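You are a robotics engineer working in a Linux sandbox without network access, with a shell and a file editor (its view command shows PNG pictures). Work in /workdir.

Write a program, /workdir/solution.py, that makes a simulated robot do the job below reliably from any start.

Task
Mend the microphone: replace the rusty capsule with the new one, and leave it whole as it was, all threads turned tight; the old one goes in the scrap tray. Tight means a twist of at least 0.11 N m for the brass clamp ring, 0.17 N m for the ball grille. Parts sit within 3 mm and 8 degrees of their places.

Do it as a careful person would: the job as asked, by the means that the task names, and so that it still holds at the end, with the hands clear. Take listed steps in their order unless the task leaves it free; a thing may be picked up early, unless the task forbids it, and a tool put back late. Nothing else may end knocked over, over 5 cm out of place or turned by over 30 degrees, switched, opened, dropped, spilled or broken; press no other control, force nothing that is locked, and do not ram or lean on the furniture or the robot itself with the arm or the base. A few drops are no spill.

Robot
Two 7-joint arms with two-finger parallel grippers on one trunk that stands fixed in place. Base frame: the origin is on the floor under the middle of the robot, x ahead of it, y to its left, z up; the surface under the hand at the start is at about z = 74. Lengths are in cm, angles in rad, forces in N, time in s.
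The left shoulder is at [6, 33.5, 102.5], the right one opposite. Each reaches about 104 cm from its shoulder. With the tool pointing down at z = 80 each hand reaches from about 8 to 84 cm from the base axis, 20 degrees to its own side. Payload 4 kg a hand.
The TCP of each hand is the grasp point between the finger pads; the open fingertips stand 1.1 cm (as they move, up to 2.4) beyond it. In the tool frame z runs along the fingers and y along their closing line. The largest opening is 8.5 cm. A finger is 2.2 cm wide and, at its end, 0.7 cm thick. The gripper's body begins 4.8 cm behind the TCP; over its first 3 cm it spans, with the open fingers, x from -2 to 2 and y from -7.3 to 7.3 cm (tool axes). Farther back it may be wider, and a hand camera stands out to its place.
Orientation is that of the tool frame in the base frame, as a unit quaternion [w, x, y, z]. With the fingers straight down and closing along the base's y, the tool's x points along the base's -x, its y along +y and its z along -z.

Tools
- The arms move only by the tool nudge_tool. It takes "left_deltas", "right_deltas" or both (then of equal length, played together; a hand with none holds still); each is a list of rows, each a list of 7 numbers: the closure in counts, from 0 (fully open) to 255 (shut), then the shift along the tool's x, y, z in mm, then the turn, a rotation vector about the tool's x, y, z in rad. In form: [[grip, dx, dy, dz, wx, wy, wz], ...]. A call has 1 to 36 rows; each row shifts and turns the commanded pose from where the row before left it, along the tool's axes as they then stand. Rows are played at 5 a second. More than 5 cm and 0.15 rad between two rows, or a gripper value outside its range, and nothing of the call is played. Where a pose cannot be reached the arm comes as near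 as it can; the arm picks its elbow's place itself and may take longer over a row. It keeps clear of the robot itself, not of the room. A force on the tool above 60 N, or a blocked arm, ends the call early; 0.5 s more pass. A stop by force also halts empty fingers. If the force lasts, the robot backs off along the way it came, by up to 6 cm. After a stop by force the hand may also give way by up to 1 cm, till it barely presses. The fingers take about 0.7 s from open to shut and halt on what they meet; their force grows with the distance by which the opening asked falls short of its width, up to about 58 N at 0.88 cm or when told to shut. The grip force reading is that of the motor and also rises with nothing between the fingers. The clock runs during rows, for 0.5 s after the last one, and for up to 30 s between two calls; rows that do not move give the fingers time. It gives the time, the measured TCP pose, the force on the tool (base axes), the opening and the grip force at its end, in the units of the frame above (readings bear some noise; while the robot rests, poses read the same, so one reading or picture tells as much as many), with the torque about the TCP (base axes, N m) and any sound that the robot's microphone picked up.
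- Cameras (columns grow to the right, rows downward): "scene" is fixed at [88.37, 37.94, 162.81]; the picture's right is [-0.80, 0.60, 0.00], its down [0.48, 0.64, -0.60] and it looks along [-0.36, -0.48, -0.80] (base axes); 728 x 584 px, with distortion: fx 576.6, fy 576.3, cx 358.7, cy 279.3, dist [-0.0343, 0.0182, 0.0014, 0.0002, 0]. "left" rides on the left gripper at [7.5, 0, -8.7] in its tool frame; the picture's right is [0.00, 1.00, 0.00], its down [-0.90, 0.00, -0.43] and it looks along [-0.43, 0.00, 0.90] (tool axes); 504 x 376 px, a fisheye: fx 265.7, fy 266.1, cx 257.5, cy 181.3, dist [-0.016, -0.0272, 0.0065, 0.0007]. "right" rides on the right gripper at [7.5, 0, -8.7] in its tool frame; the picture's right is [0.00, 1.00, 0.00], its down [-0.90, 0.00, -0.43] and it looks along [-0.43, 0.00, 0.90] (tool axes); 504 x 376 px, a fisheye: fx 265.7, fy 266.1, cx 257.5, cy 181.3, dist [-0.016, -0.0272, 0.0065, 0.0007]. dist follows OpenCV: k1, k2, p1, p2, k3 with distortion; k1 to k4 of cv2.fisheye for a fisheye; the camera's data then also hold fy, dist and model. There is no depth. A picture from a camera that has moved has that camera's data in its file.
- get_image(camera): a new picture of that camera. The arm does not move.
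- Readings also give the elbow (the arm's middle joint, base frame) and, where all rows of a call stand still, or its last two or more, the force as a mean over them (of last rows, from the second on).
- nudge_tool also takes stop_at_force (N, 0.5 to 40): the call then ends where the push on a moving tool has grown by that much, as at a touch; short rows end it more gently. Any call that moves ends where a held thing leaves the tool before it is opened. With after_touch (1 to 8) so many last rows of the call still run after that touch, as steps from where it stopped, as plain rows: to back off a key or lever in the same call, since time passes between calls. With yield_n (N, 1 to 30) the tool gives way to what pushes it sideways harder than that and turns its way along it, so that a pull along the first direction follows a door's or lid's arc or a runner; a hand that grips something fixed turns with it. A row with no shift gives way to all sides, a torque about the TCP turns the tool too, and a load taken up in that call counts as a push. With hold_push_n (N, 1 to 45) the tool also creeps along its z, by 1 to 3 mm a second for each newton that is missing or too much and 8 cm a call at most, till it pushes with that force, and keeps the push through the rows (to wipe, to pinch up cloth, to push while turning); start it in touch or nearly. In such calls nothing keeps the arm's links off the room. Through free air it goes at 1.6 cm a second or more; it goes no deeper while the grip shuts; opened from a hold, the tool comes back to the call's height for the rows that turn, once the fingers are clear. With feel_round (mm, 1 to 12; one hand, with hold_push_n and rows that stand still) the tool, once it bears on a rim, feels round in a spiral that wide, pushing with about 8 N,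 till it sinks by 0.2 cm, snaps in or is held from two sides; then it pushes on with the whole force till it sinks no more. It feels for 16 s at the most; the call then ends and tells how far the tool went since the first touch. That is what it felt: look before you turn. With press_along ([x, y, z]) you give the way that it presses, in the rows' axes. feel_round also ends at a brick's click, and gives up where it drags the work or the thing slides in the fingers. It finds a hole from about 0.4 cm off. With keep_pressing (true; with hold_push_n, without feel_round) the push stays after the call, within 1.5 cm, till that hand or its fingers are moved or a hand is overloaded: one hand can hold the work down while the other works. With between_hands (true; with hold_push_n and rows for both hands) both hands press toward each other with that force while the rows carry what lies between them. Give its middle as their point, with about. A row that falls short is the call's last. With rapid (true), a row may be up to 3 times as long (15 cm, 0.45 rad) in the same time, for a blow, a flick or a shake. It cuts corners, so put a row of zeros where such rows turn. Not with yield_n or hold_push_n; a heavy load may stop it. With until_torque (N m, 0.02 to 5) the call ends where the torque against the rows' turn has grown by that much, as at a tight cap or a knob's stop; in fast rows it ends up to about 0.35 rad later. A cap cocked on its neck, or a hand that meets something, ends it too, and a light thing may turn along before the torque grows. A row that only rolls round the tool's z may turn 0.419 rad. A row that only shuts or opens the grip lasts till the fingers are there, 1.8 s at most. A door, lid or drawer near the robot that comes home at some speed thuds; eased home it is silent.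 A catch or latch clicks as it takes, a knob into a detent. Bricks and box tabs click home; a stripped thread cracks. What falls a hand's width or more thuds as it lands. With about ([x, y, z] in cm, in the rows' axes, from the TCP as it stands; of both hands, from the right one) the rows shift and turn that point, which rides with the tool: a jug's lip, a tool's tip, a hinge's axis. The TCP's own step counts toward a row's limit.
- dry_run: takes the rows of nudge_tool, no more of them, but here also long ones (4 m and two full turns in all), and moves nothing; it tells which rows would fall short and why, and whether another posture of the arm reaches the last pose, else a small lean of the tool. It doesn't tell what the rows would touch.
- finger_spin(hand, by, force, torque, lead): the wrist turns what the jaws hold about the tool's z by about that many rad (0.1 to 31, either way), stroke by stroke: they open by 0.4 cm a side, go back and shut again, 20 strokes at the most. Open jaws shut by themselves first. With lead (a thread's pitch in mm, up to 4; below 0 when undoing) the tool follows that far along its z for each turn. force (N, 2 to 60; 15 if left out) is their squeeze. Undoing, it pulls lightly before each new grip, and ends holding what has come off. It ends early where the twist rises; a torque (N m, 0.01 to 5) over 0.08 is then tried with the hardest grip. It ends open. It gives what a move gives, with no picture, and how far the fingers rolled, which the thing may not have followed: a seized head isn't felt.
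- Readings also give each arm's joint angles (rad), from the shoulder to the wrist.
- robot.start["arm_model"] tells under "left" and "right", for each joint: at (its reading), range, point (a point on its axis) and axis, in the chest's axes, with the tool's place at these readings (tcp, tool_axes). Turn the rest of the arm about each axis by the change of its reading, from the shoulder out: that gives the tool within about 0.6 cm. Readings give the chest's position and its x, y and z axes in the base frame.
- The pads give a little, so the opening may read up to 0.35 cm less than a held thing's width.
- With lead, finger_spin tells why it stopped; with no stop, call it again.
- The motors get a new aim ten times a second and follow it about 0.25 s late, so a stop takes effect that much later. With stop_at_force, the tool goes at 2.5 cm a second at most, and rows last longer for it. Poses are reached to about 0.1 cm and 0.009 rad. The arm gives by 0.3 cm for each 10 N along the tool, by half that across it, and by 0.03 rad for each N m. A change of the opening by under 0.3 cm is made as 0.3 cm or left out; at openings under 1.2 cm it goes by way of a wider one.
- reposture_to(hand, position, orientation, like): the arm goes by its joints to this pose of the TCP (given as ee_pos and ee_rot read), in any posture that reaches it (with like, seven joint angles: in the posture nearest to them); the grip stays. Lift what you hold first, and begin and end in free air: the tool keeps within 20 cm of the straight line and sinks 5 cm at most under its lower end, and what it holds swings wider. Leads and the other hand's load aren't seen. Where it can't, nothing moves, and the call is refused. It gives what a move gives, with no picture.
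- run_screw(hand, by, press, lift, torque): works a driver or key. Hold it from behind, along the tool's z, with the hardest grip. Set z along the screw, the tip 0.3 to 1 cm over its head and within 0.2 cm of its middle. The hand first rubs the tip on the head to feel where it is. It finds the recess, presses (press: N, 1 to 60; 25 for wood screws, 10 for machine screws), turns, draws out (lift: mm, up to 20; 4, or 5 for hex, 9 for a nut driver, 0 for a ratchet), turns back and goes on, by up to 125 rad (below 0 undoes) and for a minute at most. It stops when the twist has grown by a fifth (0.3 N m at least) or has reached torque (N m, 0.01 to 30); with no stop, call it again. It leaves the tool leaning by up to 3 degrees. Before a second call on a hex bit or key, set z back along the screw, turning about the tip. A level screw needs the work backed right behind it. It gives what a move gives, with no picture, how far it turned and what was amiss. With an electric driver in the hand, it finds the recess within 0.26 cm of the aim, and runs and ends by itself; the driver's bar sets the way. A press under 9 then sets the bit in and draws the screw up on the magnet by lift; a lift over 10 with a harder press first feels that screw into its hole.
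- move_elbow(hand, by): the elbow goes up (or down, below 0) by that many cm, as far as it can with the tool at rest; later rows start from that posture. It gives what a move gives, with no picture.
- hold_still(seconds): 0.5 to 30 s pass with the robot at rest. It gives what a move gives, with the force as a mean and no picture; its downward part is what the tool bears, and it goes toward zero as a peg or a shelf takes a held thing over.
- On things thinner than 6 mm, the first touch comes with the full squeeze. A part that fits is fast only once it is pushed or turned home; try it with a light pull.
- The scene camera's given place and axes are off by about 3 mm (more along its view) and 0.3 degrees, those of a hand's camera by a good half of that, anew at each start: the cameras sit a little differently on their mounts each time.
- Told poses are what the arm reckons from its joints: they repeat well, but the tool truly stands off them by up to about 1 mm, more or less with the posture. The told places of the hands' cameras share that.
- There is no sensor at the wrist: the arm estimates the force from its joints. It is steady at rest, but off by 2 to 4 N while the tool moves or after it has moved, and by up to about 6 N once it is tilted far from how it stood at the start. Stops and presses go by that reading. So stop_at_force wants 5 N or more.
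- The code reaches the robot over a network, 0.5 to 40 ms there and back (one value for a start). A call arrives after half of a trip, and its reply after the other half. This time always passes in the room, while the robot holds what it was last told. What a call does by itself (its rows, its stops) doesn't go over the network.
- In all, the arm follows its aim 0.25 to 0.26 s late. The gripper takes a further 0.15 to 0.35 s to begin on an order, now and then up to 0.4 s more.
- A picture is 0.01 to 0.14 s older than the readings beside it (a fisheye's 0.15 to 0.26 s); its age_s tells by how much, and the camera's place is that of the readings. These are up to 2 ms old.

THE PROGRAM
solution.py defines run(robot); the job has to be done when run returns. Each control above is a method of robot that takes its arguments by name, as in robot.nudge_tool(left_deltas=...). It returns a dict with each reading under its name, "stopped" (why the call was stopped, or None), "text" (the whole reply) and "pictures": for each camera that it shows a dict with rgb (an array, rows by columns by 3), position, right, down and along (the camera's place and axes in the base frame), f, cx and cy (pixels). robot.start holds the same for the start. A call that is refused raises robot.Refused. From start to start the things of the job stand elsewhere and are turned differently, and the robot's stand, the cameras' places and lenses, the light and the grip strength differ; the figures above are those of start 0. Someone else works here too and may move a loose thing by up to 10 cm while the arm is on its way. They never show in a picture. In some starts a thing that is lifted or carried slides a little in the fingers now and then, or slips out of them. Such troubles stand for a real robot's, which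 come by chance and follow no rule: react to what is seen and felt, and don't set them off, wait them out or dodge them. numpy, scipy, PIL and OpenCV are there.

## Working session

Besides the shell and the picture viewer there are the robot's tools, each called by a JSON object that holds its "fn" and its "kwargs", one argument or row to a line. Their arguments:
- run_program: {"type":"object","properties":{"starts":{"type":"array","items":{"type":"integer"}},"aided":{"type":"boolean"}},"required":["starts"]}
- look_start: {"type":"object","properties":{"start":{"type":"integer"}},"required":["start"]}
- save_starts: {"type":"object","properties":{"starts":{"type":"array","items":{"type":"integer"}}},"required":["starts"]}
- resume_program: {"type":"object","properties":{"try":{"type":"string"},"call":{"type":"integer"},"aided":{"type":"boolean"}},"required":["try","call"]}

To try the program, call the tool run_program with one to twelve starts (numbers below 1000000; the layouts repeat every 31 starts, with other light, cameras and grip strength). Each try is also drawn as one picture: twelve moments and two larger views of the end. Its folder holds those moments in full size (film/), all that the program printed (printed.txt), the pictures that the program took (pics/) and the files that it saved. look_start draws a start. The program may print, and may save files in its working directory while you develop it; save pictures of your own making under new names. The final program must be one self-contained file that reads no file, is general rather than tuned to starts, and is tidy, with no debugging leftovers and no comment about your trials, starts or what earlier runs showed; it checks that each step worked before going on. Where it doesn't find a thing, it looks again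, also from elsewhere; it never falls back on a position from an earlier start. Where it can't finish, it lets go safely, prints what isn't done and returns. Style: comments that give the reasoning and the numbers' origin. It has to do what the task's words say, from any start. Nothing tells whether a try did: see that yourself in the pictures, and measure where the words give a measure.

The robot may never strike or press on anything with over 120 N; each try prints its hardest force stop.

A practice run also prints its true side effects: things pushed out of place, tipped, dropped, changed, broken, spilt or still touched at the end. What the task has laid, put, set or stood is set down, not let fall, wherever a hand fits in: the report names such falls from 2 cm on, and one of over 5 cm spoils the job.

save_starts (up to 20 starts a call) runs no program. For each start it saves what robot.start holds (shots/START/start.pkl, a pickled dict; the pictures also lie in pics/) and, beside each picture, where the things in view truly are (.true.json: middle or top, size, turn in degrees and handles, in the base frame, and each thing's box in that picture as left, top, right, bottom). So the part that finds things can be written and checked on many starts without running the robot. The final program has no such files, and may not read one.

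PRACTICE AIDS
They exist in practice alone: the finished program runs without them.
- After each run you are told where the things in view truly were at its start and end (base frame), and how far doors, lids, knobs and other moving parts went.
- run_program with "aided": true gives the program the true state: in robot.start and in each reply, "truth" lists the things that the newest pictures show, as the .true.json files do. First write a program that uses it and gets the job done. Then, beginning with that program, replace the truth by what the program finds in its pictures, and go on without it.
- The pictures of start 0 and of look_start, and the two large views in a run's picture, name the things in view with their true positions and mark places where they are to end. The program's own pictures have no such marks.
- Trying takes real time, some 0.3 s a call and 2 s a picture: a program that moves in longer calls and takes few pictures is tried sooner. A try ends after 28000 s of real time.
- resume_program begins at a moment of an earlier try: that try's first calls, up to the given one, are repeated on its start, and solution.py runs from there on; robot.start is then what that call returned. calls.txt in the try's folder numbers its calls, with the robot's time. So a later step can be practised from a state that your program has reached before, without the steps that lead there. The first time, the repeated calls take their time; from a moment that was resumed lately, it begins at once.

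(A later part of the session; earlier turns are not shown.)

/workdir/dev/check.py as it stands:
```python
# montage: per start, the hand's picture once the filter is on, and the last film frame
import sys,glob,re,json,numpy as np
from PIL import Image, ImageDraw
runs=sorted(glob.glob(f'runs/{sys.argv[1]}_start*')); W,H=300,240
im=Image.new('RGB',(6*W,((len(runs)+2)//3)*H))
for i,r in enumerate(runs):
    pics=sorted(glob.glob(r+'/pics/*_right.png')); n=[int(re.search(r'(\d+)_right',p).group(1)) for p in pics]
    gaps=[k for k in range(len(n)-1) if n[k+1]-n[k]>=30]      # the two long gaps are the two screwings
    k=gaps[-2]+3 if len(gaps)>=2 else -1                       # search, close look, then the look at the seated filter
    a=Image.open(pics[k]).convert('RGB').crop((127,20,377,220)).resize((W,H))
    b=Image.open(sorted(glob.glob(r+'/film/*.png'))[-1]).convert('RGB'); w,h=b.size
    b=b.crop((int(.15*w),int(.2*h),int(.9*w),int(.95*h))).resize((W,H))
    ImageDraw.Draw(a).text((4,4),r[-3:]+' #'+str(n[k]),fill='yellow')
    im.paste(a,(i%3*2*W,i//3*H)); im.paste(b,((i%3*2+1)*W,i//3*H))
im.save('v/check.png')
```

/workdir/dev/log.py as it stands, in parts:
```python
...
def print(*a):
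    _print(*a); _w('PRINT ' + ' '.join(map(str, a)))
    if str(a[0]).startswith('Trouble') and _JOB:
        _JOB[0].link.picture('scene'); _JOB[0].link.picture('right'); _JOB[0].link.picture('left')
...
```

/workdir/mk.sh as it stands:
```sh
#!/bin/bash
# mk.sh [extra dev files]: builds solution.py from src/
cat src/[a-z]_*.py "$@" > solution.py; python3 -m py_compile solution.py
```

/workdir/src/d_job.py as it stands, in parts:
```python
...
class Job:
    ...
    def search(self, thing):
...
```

View /workdir/v/check.png

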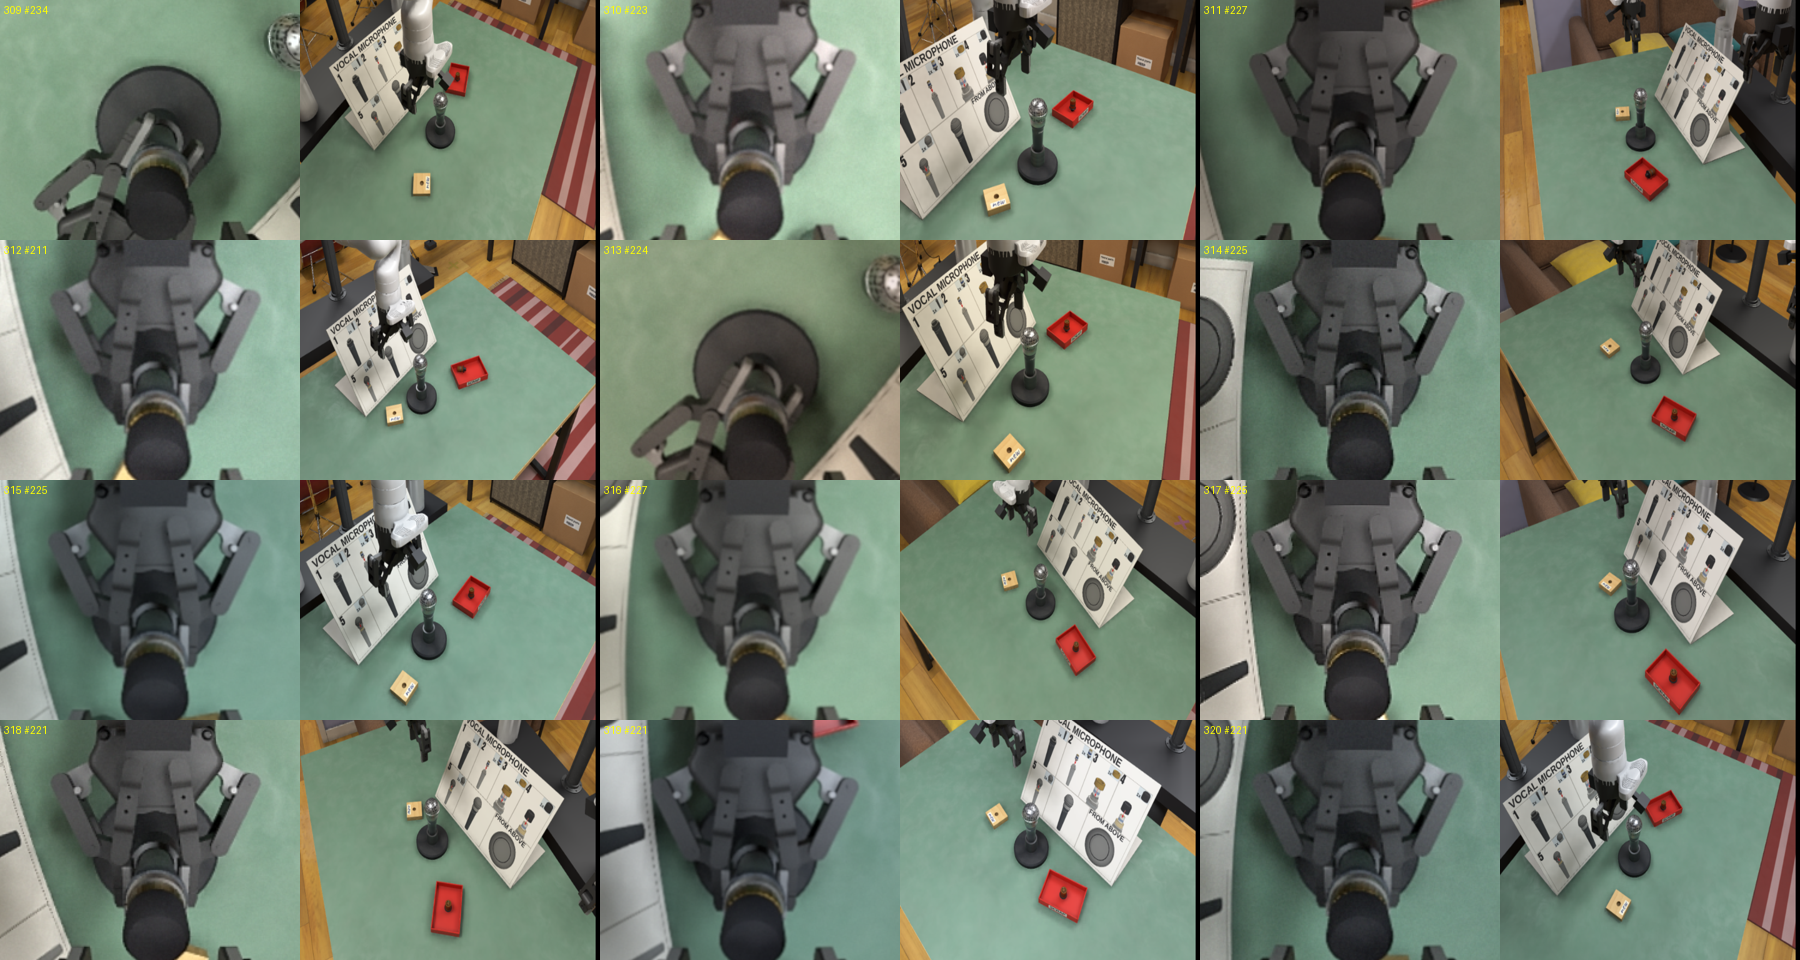

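{"fn": "run_program", "kwargs": {
  "starts": [321,322,323,324,325,326,327,328,329,330,331,332]
}}

```text
start 321: the program ran to its end; ended at 494 s after 253 calls; force stops 0; side effects: none; picture: runs/049_start321/film.png
truly, at the start (base frame, cm): new capsule middle [57.7, -22.8, 76.7], turned 90.0 degrees; ball grille middle [59.0, -4.0, 89.7], turned 90.0 degrees; scrap tray top [58.4, 20.9, 74.4], turned 57.0 degrees; microphone leaflet middle [36.6, -1.9, 87.3], turned 82.0 degrees; microphone handle middle [59.0, -4.0, 82.0], turned 90.0 degrees; capsule block middle [57.7, -22.8, 74.9], turned 90.0 degrees; service stand middle [59.0, -4.0, 76.8], turned 90.0 degrees; scrap tray middle [58.4, 20.9, 75.2], turned 57.0 degrees
truly, at the end (base frame, cm): new capsule middle [59.0, -4.0, 89.3], turned 90.0 degrees; ball grille middle [59.0, -4.0, 89.7], turned -63.0 degrees; rusty capsule middle [58.2, 20.9, 76.2], turned 91.0 degrees; scrap tray top [58.5, 21.0, 74.4], turned 57.0 degrees; microphone handle middle [59.0, -4.0, 82.0], turned 91.0 degrees; capsule block middle [57.7, -22.8, 74.9], turned 90.0 degrees; service stand middle [59.0, -4.0, 76.8], turned 90.0 degrees; microphone leaflet middle [36.6, -1.9, 87.3], turned 82.0 degrees
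The clamp ring is tight: 0.44 N m after 12.8 rad.
Trouble: the ball grille isn't where it was.
The ball grille is tight: 0.35 N m after 15.8 rad.
The microphone is mended.

start 322: the program ran to its end; ended at 475 s after 230 calls; force stops 0; side effects: none; picture: runs/049_start322/film.png
truly, at the start (base frame, cm): new capsule middle [63.9, -13.8, 76.7], turned 101.0 degrees; ball grille middle [59.0, 6.0, 89.7], turned 90.0 degrees; scrap tray top [64.0, 29.0, 74.4], turned 79.0 degrees; microphone leaflet middle [35.0, 16.9, 87.3], turned 83.0 degrees; microphone handle middle [59.0, 6.0, 82.0], turned 90.0 degrees; scrap tray middle [64.0, 29.0, 75.2], turned 79.0 degrees; service stand middle [59.0, 6.0, 76.8], turned 90.0 degrees; capsule block middle [63.9, -13.8, 74.9], turned 101.0 degrees
truly, at the end (base frame, cm): new capsule middle [59.0, 6.0, 89.3], turned 103.0 degrees; ball grille middle [59.0, 6.0, 89.7], turned 7.0 degrees; rusty capsule middle [61.4, 28.0, 75.5], turned 125.0 degrees; scrap tray top [64.0, 29.1, 74.4], turned 79.0 degrees; microphone handle middle [59.0, 6.0, 82.0], turned 88.0 degrees; service stand middle [59.0, 6.0, 76.8], turned 90.0 degrees; capsule block middle [63.9, -13.8, 74.9], turned 101.0 degrees; microphone leaflet middle [35.0, 16.9, 87.3], turned 83.0 degrees; scrap tray middle [64.0, 29.1, 75.2], turned 79.0 degrees
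The clamp ring is tight: 0.31 N m after 12.8 rad.
The ball grille is tight: 0.48 N m after 15.9 rad.
The microphone is mended.

start 323: the program ran to its end; ended at 486 s after 239 calls; force stops 0; side effects: none; picture: runs/049_start323/film.png
truly, at the start (base frame, cm): new capsule middle [61.2, -33.0, 76.7], turned 122.0 degrees; ball grille middle [64.0, -14.0, 89.7], turned 90.0 degrees; scrap tray top [64.4, 3.5, 74.4], turned 71.0 degrees; microphone leaflet middle [44.2, -4.4, 87.3], turned 83.0 degrees; microphone handle middle [64.0, -14.0, 82.0], turned 90.0 degrees; scrap tray middle [64.4, 3.5, 75.2], turned 71.0 degrees
truly, at the end (base frame, cm): new capsule middle [64.1, -14.0, 89.3], turned 136.0 degrees; ball grille middle [64.1, -14.0, 89.7], turned -51.0 degrees; rusty capsule middle [64.3, 3.5, 76.2], turned 90.0 degrees; scrap tray top [64.4, 3.5, 74.4], turned 71.0 degrees; microphone handle middle [64.1, -14.0, 82.0], turned 90.0 degrees; service stand middle [64.0, -14.0, 76.8], turned 90.0 degrees; capsule block middle [61.2, -33.1, 74.9], turned 122.0 degrees; microphone leaflet middle [44.2, -4.4, 87.3], turned 83.0 degrees; scrap tray middle [64.4, 3.5, 75.2], turned 71.0 degrees
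The clamp ring is tight: 0.35 N m after 12.9 rad.
The ball grille is tight: 0.29 N m after 15.6 rad.
The microphone is mended.

start 324: the program ran to its end; ended at 460 s after 228 calls; force stops 0; side effects: none; picture: runs/049_start324/film.png
truly, at the start (base frame, cm): new capsule middle [57.8, -13.1, 76.7], turned 118.0 degrees; ball grille middle [59.0, 6.0, 89.7], turned 90.0 degrees; scrap tray top [62.5, 30.0, 74.4], turned 86.0 degrees; microphone leaflet middle [38.5, 11.8, 87.3], turned 81.0 degrees; microphone handle middle [59.0, 6.0, 82.0], turned 90.0 degrees
truly, at the end (base frame, cm): new capsule middle [59.0, 6.0, 89.3], turned 117.0 degrees; ball grille middle [59.0, 6.0, 89.7], turned 10.0 degrees; rusty capsule middle [60.0, 28.6, 75.5], turned 137.0 degrees; scrap tray top [62.5, 30.1, 74.4], turned 85.0 degrees; microphone handle middle [59.0, 6.0, 82.0], turned 100.0 degrees; service stand middle [59.0, 6.0, 76.8], turned 90.0 degrees; capsule block middle [57.8, -13.1, 74.9], turned 118.0 degrees; microphone leaflet middle [38.5, 11.8, 87.3], turned 81.0 degrees; scrap tray middle [62.5, 30.1, 75.2], turned 85.0 degrees
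The clamp ring is tight: 0.50 N m after 13.1 rad.
The ball grille is tight: 0.35 N m after 15.8 rad.
The microphone is mended.

start 325: the program ran to its end; ended at 522 s after 263 calls; force stops 0; side effects: none; picture: runs/049_start325/film.png
truly, at the start (base frame, cm): new capsule middle [63.3, -26.0, 76.7], turned 67.0 degrees; ball grille middle [59.0, -14.0, 89.7], turned 90.0 degrees; scrap tray top [62.3, 6.5, 74.4], turned 89.0 degrees; microphone leaflet middle [37.5, -7.7, 87.3], turned 95.0 degrees; microphone handle middle [59.0, -14.0, 82.0], turned 90.0 degrees; scrap tray middle [62.3, 6.5, 75.2], turned 89.0 degrees; capsule block middle [63.3, -26.0, 74.9], turned 67.0 degrees; service stand middle [59.0, -14.0, 76.8], turned 90.0 degrees
truly, at the end (base frame, cm): new capsule middle [59.0, -14.0, 89.3], turned 68.0 degrees; ball grille middle [59.0, -14.0, 89.7], turned -63.0 degrees; rusty capsule middle [62.1, 6.7, 76.2], turned 91.0 degrees; scrap tray top [62.3, 6.6, 74.4], turned 89.0 degrees; microphone handle middle [59.0, -14.0, 82.0], turned 91.0 degrees; capsule block middle [63.3, -26.0, 74.9], turned 67.0 degrees; service stand middle [59.0, -14.0, 76.8], turned 90.0 degrees; microphone leaflet middle [37.5, -7.7, 87.3], turned 95.0 degrees; scrap tray middle [62.3, 6.6, 75.2], turned 89.0 degrees
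Trouble: the clamp ring has left the fingers.
The clamp ring is tight: 0.37 N m after 12.9 rad.
The ball grille is tight: 0.48 N m after 16.1 rad.
The microphone is mended.

start 326: the program ran to its end; ended at 482 s after 248 calls; force stops 0; side effects: none; picture: runs/049_start326/film.png
truly, at the start (base frame, cm): new capsule middle [60.0, -24.6, 76.7], turned 111.0 degrees; ball grille middle [59.0, -4.0, 89.7], turned 90.0 degrees; scrap tray top [52.7, 11.8, 74.4], turned 75.0 degrees; microphone leaflet middle [32.6, -5.9, 87.3], turned 90.0 degrees; microphone handle middle [59.0, -4.0, 82.0], turned 90.0 degrees; scrap tray middle [52.7, 11.8, 75.2], turned 75.0 degrees; capsule block middle [60.0, -24.6, 74.9], turned 111.0 degrees; service stand middle [59.0, -4.0, 76.8], turned 90.0 degrees
truly, at the end (base frame, cm): new capsule middle [59.0, -4.0, 89.3], turned 108.0 degrees; ball grille middle [59.0, -4.0, 89.7], turned -61.0 degrees; rusty capsule middle [52.4, 11.8, 76.2], turned 91.0 degrees; scrap tray top [52.7, 11.8, 74.4], turned 75.0 degrees; microphone handle middle [59.0, -4.0, 82.0], turned 91.0 degrees; service stand middle [59.1, -4.0, 76.8], turned 90.0 degrees; capsule block middle [59.9, -24.6, 74.9], turned 111.0 degrees; microphone leaflet middle [32.6, -5.9, 87.3], turned 90.0 degrees; scrap tray middle [52.7, 11.8, 75.2], turned 75.0 degrees
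The clamp ring is tight: 0.41 N m after 13.1 rad.
The ball grille is tight: 0.33 N m after 15.8 rad.
The microphone is mended.

start 327: the program ran to its end; ended at 465 s after 234 calls; force stops 0; side effects: none; picture: runs/049_start327/film.png
truly, at the start (base frame, cm): new capsule middle [63.8, -15.8, 76.7], turned 97.0 degrees; ball grille middle [59.0, -4.0, 89.7], turned 90.0 degrees; scrap tray top [60.8, 12.9, 74.4], turned 129.0 degrees; microphone leaflet middle [36.9, 1.4, 87.3], turned 98.0 degrees; microphone handle middle [59.0, -4.0, 82.0], turned 90.0 degrees; scrap tray middle [60.8, 12.9, 75.2], turned 129.0 degrees; service stand middle [59.0, -4.0, 76.8], turned 90.0 degrees; capsule block middle [63.8, -15.8, 74.9], turned 97.0 degrees
truly, at the end (base frame, cm): new capsule middle [59.0, -4.0, 89.3], turned 98.0 degrees; ball grille middle [59.0, -4.0, 89.7], turned -66.0 degrees; rusty capsule middle [60.6, 13.0, 76.2], turned 91.0 degrees; scrap tray top [60.9, 13.0, 74.4], turned 129.0 degrees; microphone handle middle [59.0, -4.0, 82.0], turned 91.0 degrees; capsule block middle [63.8, -15.8, 74.9], turned 97.0 degrees; service stand middle [59.0, -4.0, 76.8], turned 90.0 degrees; microphone leaflet middle [36.9, 1.4, 87.3], turned 98.0 degrees; scrap tray middle [60.9, 13.0, 75.2], turned 129.0 degrees
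The clamp ring is tight: 0.32 N m after 12.8 rad.
The ball grille is tight: 0.28 N m after 15.6 rad.
The microphone is mended.

start 328: the program ran to its end; ended at 455 s after 224 calls; force stops 0; side effects: none; picture: runs/049_start328/film.png
truly, at the start (base frame, cm): new capsule middle [57.1, -10.9, 76.7], turned 87.0 degrees; ball grille middle [59.0, 6.0, 89.7], turned 90.0 degrees; scrap tray top [58.6, 28.0, 74.4], turned 120.0 degrees; microphone leaflet middle [37.3, 17.2, 87.3], turned 86.0 degrees; microphone handle middle [59.0, 6.0, 82.0], turned 90.0 degrees; capsule block middle [57.1, -10.9, 74.9], turned 87.0 degrees; scrap tray middle [58.6, 28.0, 75.2], turned 120.0 degrees; service stand middle [59.0, 6.0, 76.8], turned 90.0 degrees
truly, at the end (base frame, cm): new capsule middle [59.0, 6.0, 89.3], turned 82.0 degrees; ball grille middle [59.0, 6.0, 89.7], turned 11.0 degrees; rusty capsule middle [58.1, 25.7, 75.5], turned -126.0 degrees; scrap tray top [58.6, 28.0, 74.4], turned 120.0 degrees; microphone handle middle [59.0, 6.0, 82.0], turned 85.0 degrees; capsule block middle [57.2, -10.9, 74.9], turned 87.0 degrees; service stand middle [59.0, 6.0, 76.8], turned 90.0 degrees; microphone leaflet middle [37.3, 17.2, 87.3], turned 86.0 degrees; scrap tray middle [58.6, 28.0, 75.2], turned 120.0 degrees
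The clamp ring is tight: 0.46 N m after 12.8 rad.
The ball grille is tight: 0.28 N m after 15.8 rad.
The microphone is mended.

start 329: the program ran to its end; ended at 441 s after 215 calls; force stops 0; side effects: none; picture: runs/049_start329/film.png
truly, at the start (base frame, cm): new capsule middle [66.4, -29.1, 76.7], turned 71.0 degrees; ball grille middle [69.0, -9.0, 89.7], turned 90.0 degrees; scrap tray top [67.2, 12.5, 74.4], turned 110.0 degrees; microphone leaflet middle [46.2, -10.0, 87.3], turned 82.0 degrees; scrap tray middle [67.2, 12.5, 75.2], turned 110.0 degrees; microphone handle middle [69.0, -9.0, 82.0], turned 90.0 degrees
truly, at the end (base frame, cm): new capsule middle [69.1, -9.0, 89.3], turned 75.0 degrees; ball grille middle [69.1, -9.0, 89.7], turned 40.0 degrees; rusty capsule middle [67.0, 12.6, 76.2], turned 99.0 degrees; scrap tray top [67.2, 12.5, 74.4], turned 110.0 degrees; microphone handle middle [69.1, -9.0, 82.0], turned 90.0 degrees; service stand middle [69.1, -9.0, 76.8], turned 90.0 degrees; capsule block middle [66.4, -29.1, 74.9], turned 71.0 degrees; microphone leaflet middle [46.2, -10.0, 87.3], turned 82.0 degrees; scrap tray middle [67.2, 12.5, 75.2], turned 110.0 degrees
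The clamp ring is tight: 0.31 N m after 12.6 rad.
The ball grille is tight: 0.36 N m after 15.6 rad.
The microphone is mended.

start 330: the program ran to its end; ended at 465 s after 229 calls; force stops 0; side effects: none; picture: runs/049_start330/film.png
truly, at the start (base frame, cm): new capsule middle [72.5, -26.1, 76.7], turned 56.0 degrees; ball grille middle [69.0, -14.0, 89.7], turned 90.0 degrees; scrap tray top [63.6, 2.3, 74.4], turned 84.0 degrees; microphone leaflet middle [45.6, -16.5, 87.3], turned 94.0 degrees; scrap tray middle [63.6, 2.3, 75.2], turned 84.0 degrees; microphone handle middle [69.0, -14.0, 82.0], turned 90.0 degrees; service stand middle [69.0, -14.0, 76.8], turned 90.0 degrees
truly, at the end (base frame, cm): new capsule middle [69.1, -14.1, 89.3], turned 53.0 degrees; ball grille middle [69.1, -14.1, 89.7], turned 30.0 degrees; rusty capsule middle [63.5, 2.4, 76.2], turned 90.0 degrees; scrap tray top [63.6, 2.4, 74.4], turned 84.0 degrees; microphone handle middle [69.1, -14.1, 82.0], turned 90.0 degrees; capsule block middle [72.5, -26.0, 74.9], turned 56.0 degrees; service stand middle [69.1, -14.1, 76.8], turned 90.0 degrees; microphone leaflet middle [45.6, -16.5, 87.3], turned 94.0 degrees; scrap tray middle [63.6, 2.4, 75.2], turned 84.0 degrees
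The clamp ring is tight: 0.35 N m after 12.8 rad.
The ball grille is tight: 0.36 N m after 15.8 rad.
The microphone is mended.

start 331: the program ran to its end; ended at 499 s after 225 calls; force stops 0; side effects: none; picture: runs/049_start331/film.png
truly, at the start (base frame, cm): new capsule middle [62.3, -10.7, 76.7], turned 70.0 degrees; ball grille middle [64.0, 6.0, 89.7], turned 90.0 degrees; scrap tray top [64.4, 29.5, 74.4], turned 77.0 degrees; microphone leaflet middle [40.6, 9.0, 87.3], turned 80.0 degrees; scrap tray middle [64.4, 29.5, 75.2], turned 77.0 degrees; microphone handle middle [64.0, 6.0, 82.0], turned 90.0 degrees; service stand middle [64.0, 6.0, 76.8], turned 90.0 degrees
truly, at the end (base frame, cm): new capsule middle [64.1, 5.8, 89.3], turned 73.0 degrees; ball grille middle [64.1, 5.8, 89.7], turned 30.0 degrees; rusty capsule middle [61.8, 28.2, 75.5], turned 131.0 degrees; scrap tray top [64.4, 29.5, 74.4], turned 77.0 degrees; microphone handle middle [64.1, 5.8, 82.0], turned 89.0 degrees; capsule block middle [62.3, -10.7, 74.9], turned 70.0 degrees; service stand middle [64.1, 5.8, 76.8], turned 89.0 degrees; microphone leaflet middle [40.6, 9.0, 87.3], turned 80.0 degrees; scrap tray middle [64.4, 29.5, 75.2], turned 77.0 degrees
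The clamp ring is tight: 0.38 N m after 12.8 rad.
The ball grille is tight: 0.28 N m after 15.8 rad.
The microphone is mended.

start 332: the program ran to its end; ended at 456 s after 222 calls; force stops 0; side effects: none; picture: runs/049_start332/film.png
truly, at the start (base frame, cm): new capsule middle [62.0, -18.8, 76.7], turned 55.0 degrees; ball grille middle [64.0, 1.0, 89.7], turned 90.0 degrees; scrap tray top [69.1, 20.1, 74.4], turned 76.0 degrees; microphone leaflet middle [38.8, 8.4, 87.3], turned 93.0 degrees; microphone handle middle [64.0, 1.0, 82.0], turned 90.0 degrees; capsule block middle [62.0, -18.8, 74.9], turned 55.0 degrees; service stand middle [64.0, 1.0, 76.8], turned 90.0 degrees
truly, at the end (base frame, cm): new capsule middle [64.1, 1.0, 89.3], turned 51.0 degrees; ball grille middle [64.1, 1.0, 89.7], turned 27.0 degrees; rusty capsule middle [66.3, 19.1, 75.5], turned 140.0 degrees; scrap tray top [69.1, 20.1, 74.4], turned 76.0 degrees; microphone handle middle [64.1, 1.0, 82.0], turned 89.0 degrees; service stand middle [64.1, 1.0, 76.8], turned 90.0 degrees; capsule block middle [62.0, -18.8, 74.9], turned 55.0 degrees; microphone leaflet middle [38.8, 8.4, 87.3], turned 93.0 degrees; scrap tray middle [69.1, 20.1, 75.2], turned 76.0 degrees
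The clamp ring is tight: 0.42 N m after 12.9 rad.
The ball grille is tight: 0.28 N m after 15.6 rad.
The microphone is mended.
```

```bash
cd /workdir; cat > dev/hyaw.py <<'E'
import re,glob,sys
for f in sorted(glob.glob(f'runs/{sys.argv[1]}/log.txt')):
    y0=90; ev=[]; strength=None
    for l in open(f):
        m=re.search(r'steady L .*ff=([\d.]+)',l)
        if m and float(m.group(1))>30 and not strength: strength=float(m.group(1))
        m=re.search(r'H\[[^\]]*\]y(-?\d+)',l)
        if m:
            y=int(m.group(1))
            if abs(y-y0)>=3: ev.append(f"{l.split()[0]} {l.split()[3] if not 'PIC' in l else 'pic'} {y-y0:+d}")
            y0=y
    print(f[5:17],'grip',strength,'end',y0,ev)
E
python3 dev/hyaw.py '04[2-6]*' | awk '$5<86||$5>94||$6!="[]"' | cut -c1-330; echo; python3 dev/hyaw.py '04[2-6]*' | awk '{print $5}' | sort -n | uniq -c | tr '\n' ' '; echo; python3 dev/hyaw.py '04[2-6]*' | awk '{print int($3)}' | sort -n | uniq -c | tr '\n' ' '
```

```text
042_start261 grip None end 84 ['#228 mount:grille/screw_on:grille -6']
044_start277 grip 54.3 end 1 ['#440 recover:filter/park/travel -29', '#445 recover:filter/park/travel -60']
045_start276 grip 36.3 end 81 ['#268 mount:ring/screw_on:ring -7']
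046_start287 grip 47.2 end 83 []

      1 1       1 81       1 83       1 84       1 86       2 87       4 88      14 89      25 90       7 91       3 92 
      3 0       3 32       1 33       1 34       1 35       2 36       1 37       3 38       4 39       1 40       1 41       1 42       2 43       5 44       1 45       2 46      12 47       1 48       3 49       2 50       4 51       3 52       2 54       1 61 
```

```bash
cd /workdir; python3 dev/check.py 049; sed -n 15,110p runs/049_start324/calls.txt | awk '{printf "%s:%s%s ", $1, $2, ($4=="get_image"?"P":"")}'; echo; sed -n 15,110p runs/049_start328/calls.txt | awk '{printf "%s:%s%s ", $1, $2, ($4=="get_image"?"P":"")}'
```

```text
15:25.5 16:25.9P 17:26.6 18:27.0P 19:27.7 20:30.6 21:33.4 22:34.7 23:35.4 24:41.4 25:47.8 26:49.1 27:55.1 28:61.5 29:62.8 30:68.8 31:71.5 32:77.2 33:77.5P 34:78.9 35:80.6 36:83.4 37:84.5 38:85.2 39:87.7 40:89.7 41:90.8 42:92.3 43:94.2 44:96.9 45:97.2P 46:99.4 47:101.1 48:103.9 49:105.1 50:105.8 51:111.2 52:113.9 53:115.8 54:116.5 55:122.9 56:129.2 57:130.9 58:136.8 59:143.2 60:144.3 61:150.4 62:152.5 63:158.3 64:158.6P 65:160.6 66:163.1 67:165.7 68:166.8 69:170.2 70:172.5 71:173.8 72:174.7 73:175.7 74:177.3 75:178.8 76:180.7 77:181.4 78:183.7 79:188.6 80:191.1 81:191.4P 82:193.5 83:193.9P 84:195.0 85:197.7 86:198.8 87:202.0 88:202.3P 89:208.3 90:208.6P 91:212.9 92:213.2P 93:216.2 94:216.5P 95:218.7 96:219.0P 97:221.8 98:223.0 99:223.3P 100:225.2 101:225.6P 102:227.5 103:227.8P 104:230.9 105:232.5 106:235.3 107:236.4 108:237.3 109:240.1 110:240.4P 
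15:24.9 16:25.2P 17:26.0 18:29.1 19:31.8 20:34.0 21:34.7 22:40.7 23:47.1 24:49.0 25:54.9 26:61.3 27:62.6 28:68.5 29:71.2 30:77.0 31:77.3P 32:78.7 33:80.5 34:83.2 35:84.3 36:85.0 37:87.5 38:89.4 39:91.3 40:92.8 41:94.7 42:97.4 43:97.7P 44:99.0 45:101.5 46:104.1 47:105.2 48:105.9 49:111.2 50:113.9 51:115.7 52:116.4 53:122.8 54:129.1 55:130.7 56:136.6 57:143.0 58:144.9 59:150.8 60:152.9 61:158.6 62:158.9P 63:160.1 64:161.8 65:164.5 66:165.6 67:168.7 68:171.0 69:172.1 70:173.0 71:173.9 72:174.8 73:176.5 74:177.9 75:179.8 76:180.5 77:182.5 78:187.4 79:189.8 80:190.1P 81:191.6 82:191.9P 83:193.8 84:196.5 85:197.6 86:199.9 87:200.2P 88:205.9 89:206.2P 90:210.4 91:210.7P 92:214.5 93:214.8P 94:216.2 95:216.5P 96:218.9 97:220.0 98:220.3P 99:223.0 100:223.3P 101:226.0 102:226.3P 103:228.6 104:230.5 105:233.4 106:234.7 107:235.6 108:238.3 109:238.6P 110:240.0 
```

View /workdir/v/check.png

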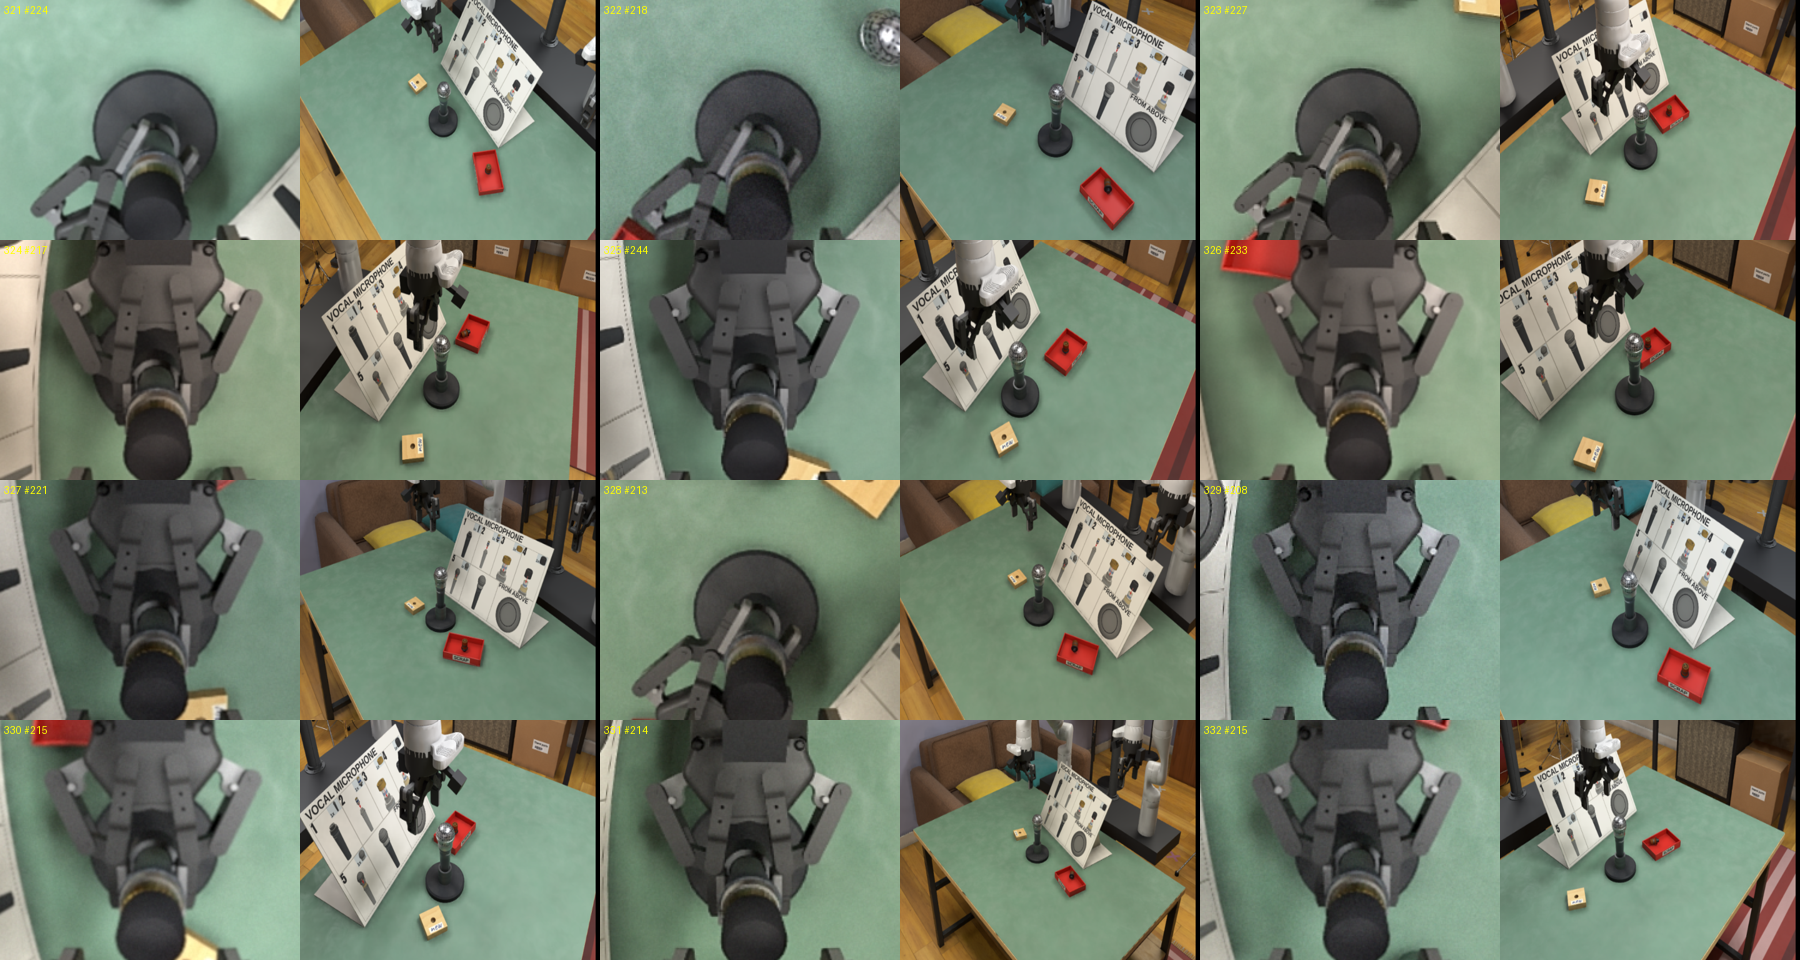

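```bash
cd /workdir; rm -rf src_v8; cp -r src src_v8; ./mk.sh dev/log.py; tail -3 solution.py
```

```text
        _pickle.dump({'pic': r['pictures'][c], 'truth': r.get('truth')}, open(f'end_{c}.pkl', 'wb'))
    _pickle.dump({'J': _J, 'model': robot.start.get('arm_model')}, open('joints.pk', 'wb'))
    print(f'real {_time.time()-t0:.0f} s, cpu {_time.process_time()-c0:.0f} s')
```

{"fn": "run_program", "kwargs": {
  "starts": [324,313,328,331],
  "aided": true
}}

```text
start 324: the program ran to its end; ended at 465 s after 231 calls; force stops 0; side effects: none; picture: runs/050_start324/film.png
truly, at the start (base frame, cm): new capsule middle [57.8, -13.1, 76.7], turned 118.0 degrees; ball grille middle [59.0, 6.0, 89.7], turned 90.0 degrees; scrap tray top [62.5, 30.0, 74.4], turned 86.0 degrees; microphone leaflet middle [38.5, 11.8, 87.3], turned 81.0 degrees; microphone handle middle [59.0, 6.0, 82.0], turned 90.0 degrees
truly, at the end (base frame, cm): ball grille middle [59.0, 6.0, 89.7], turned 18.0 degrees; rusty capsule middle [60.2, 28.6, 75.5], turned 141.0 degrees; scrap tray top [62.5, 30.1, 74.4], turned 85.0 degrees; microphone handle middle [59.0, 6.0, 82.0], turned 86.0 degrees; service stand middle [59.0, 6.0, 76.8], turned 90.0 degrees; capsule block middle [57.8, -13.1, 74.9], turned 118.0 degrees; microphone leaflet middle [38.5, 11.8, 87.3], turned 81.0 degrees; scrap tray middle [62.5, 30.1, 75.2], turned 85.0 degrees
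The clamp ring is tight: 0.41 N m after 13.4 rad.
The ball grille is tight: 0.38 N m after 15.6 rad.
The microphone is mended.
real 1862 s, cpu 5 s

start 313: the program ran to its end; ended at 487 s after 238 calls; force stops 0; side effects: none; picture: runs/050_start313/film.png
truly, at the start (base frame, cm): new capsule middle [62.2, -28.2, 76.7], turned 71.0 degrees; ball grille middle [59.0, -9.0, 89.7], turned 90.0 degrees; scrap tray top [61.9, 16.6, 74.4], turned 68.0 degrees; microphone leaflet middle [38.3, -4.9, 87.3], turned 85.0 degrees; microphone handle middle [59.0, -9.0, 82.0], turned 90.0 degrees; scrap tray middle [61.9, 16.6, 75.2], turned 68.0 degrees; service stand middle [59.0, -9.0, 76.8], turned 90.0 degrees
truly, at the end (base frame, cm): ball grille middle [59.0, -9.0, 89.7], turned -61.0 degrees; rusty capsule middle [61.8, 16.6, 76.2], turned 103.0 degrees; scrap tray top [62.0, 16.6, 74.4], turned 68.0 degrees; microphone handle middle [59.0, -9.0, 82.0], turned 91.0 degrees; service stand middle [59.0, -9.0, 76.8], turned 90.0 degrees; capsule block middle [62.2, -28.2, 74.9], turned 71.0 degrees; microphone leaflet middle [38.3, -4.9, 87.3], turned 85.0 degrees
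The clamp ring is tight: 0.49 N m after 12.9 rad.
The ball grille is tight: 0.26 N m after 15.8 rad.
The microphone is mended.
real 1948 s, cpu 5 s

start 328: the program ran to its end; ended at 450 s after 226 calls; force stops 0; side effects: none; picture: runs/050_start328/film.png
truly, at the start (base frame, cm): new capsule middle [57.1, -10.9, 76.7], turned 87.0 degrees; ball grille middle [59.0, 6.0, 89.7], turned 90.0 degrees; scrap tray top [58.6, 28.0, 74.4], turned 120.0 degrees; microphone leaflet middle [37.3, 17.2, 87.3], turned 86.0 degrees; microphone handle middle [59.0, 6.0, 82.0], turned 90.0 degrees; capsule block middle [57.1, -10.9, 74.9], turned 87.0 degrees; scrap tray middle [58.6, 28.0, 75.2], turned 120.0 degrees; service stand middle [59.0, 6.0, 76.8], turned 90.0 degrees
truly, at the end (base frame, cm): ball grille middle [59.0, 6.0, 89.7], turned 2.0 degrees; rusty capsule middle [56.6, 27.8, 75.5], turned 120.0 degrees; scrap tray top [58.6, 28.0, 74.4], turned 120.0 degrees; microphone handle middle [59.0, 6.0, 82.0], turned 82.0 degrees; capsule block middle [57.1, -10.9, 74.9], turned 87.0 degrees; service stand middle [59.0, 6.0, 76.8], turned 90.0 degrees; microphone leaflet middle [37.3, 17.2, 87.3], turned 86.0 degrees; scrap tray middle [58.6, 28.0, 75.2], turned 120.0 degrees
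The clamp ring is tight: 0.51 N m after 12.8 rad.
The ball grille is tight: 0.43 N m after 15.9 rad.
The microphone is mended.
real 1840 s, cpu 5 s

start 331: the program ran to its end; ended at 499 s after 240 calls; force stops 0; side effects: none; picture: runs/050_start331/film.png
truly, at the start (base frame, cm): new capsule middle [62.3, -10.7, 76.7], turned 70.0 degrees; ball grille middle [64.0, 6.0, 89.7], turned 90.0 degrees; scrap tray top [64.4, 29.5, 74.4], turned 77.0 degrees; microphone leaflet middle [40.6, 9.0, 87.3], turned 80.0 degrees; scrap tray middle [64.4, 29.5, 75.2], turned 77.0 degrees; microphone handle middle [64.0, 6.0, 82.0], turned 90.0 degrees; service stand middle [64.0, 6.0, 76.8], turned 90.0 degrees
truly, at the end (base frame, cm): ball grille middle [64.0, 6.0, 89.7], turned 31.0 degrees; rusty capsule middle [61.9, 28.6, 75.5], turned 130.0 degrees; scrap tray top [64.5, 29.6, 74.4], turned 77.0 degrees; microphone handle middle [64.0, 6.0, 82.0], turned 90.0 degrees; capsule block middle [62.2, -10.8, 74.9], turned 70.0 degrees; service stand middle [64.0, 6.0, 76.8], turned 90.0 degrees; microphone leaflet middle [40.6, 9.0, 87.3], turned 80.0 degrees; scrap tray middle [64.5, 29.6, 75.2], turned 77.0 degrees
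The clamp ring is tight: 0.30 N m after 13.1 rad.
The ball grille is tight: 0.40 N m after 15.8 rad.
The microphone is mended.
real 1989 s, cpu 5 s
```

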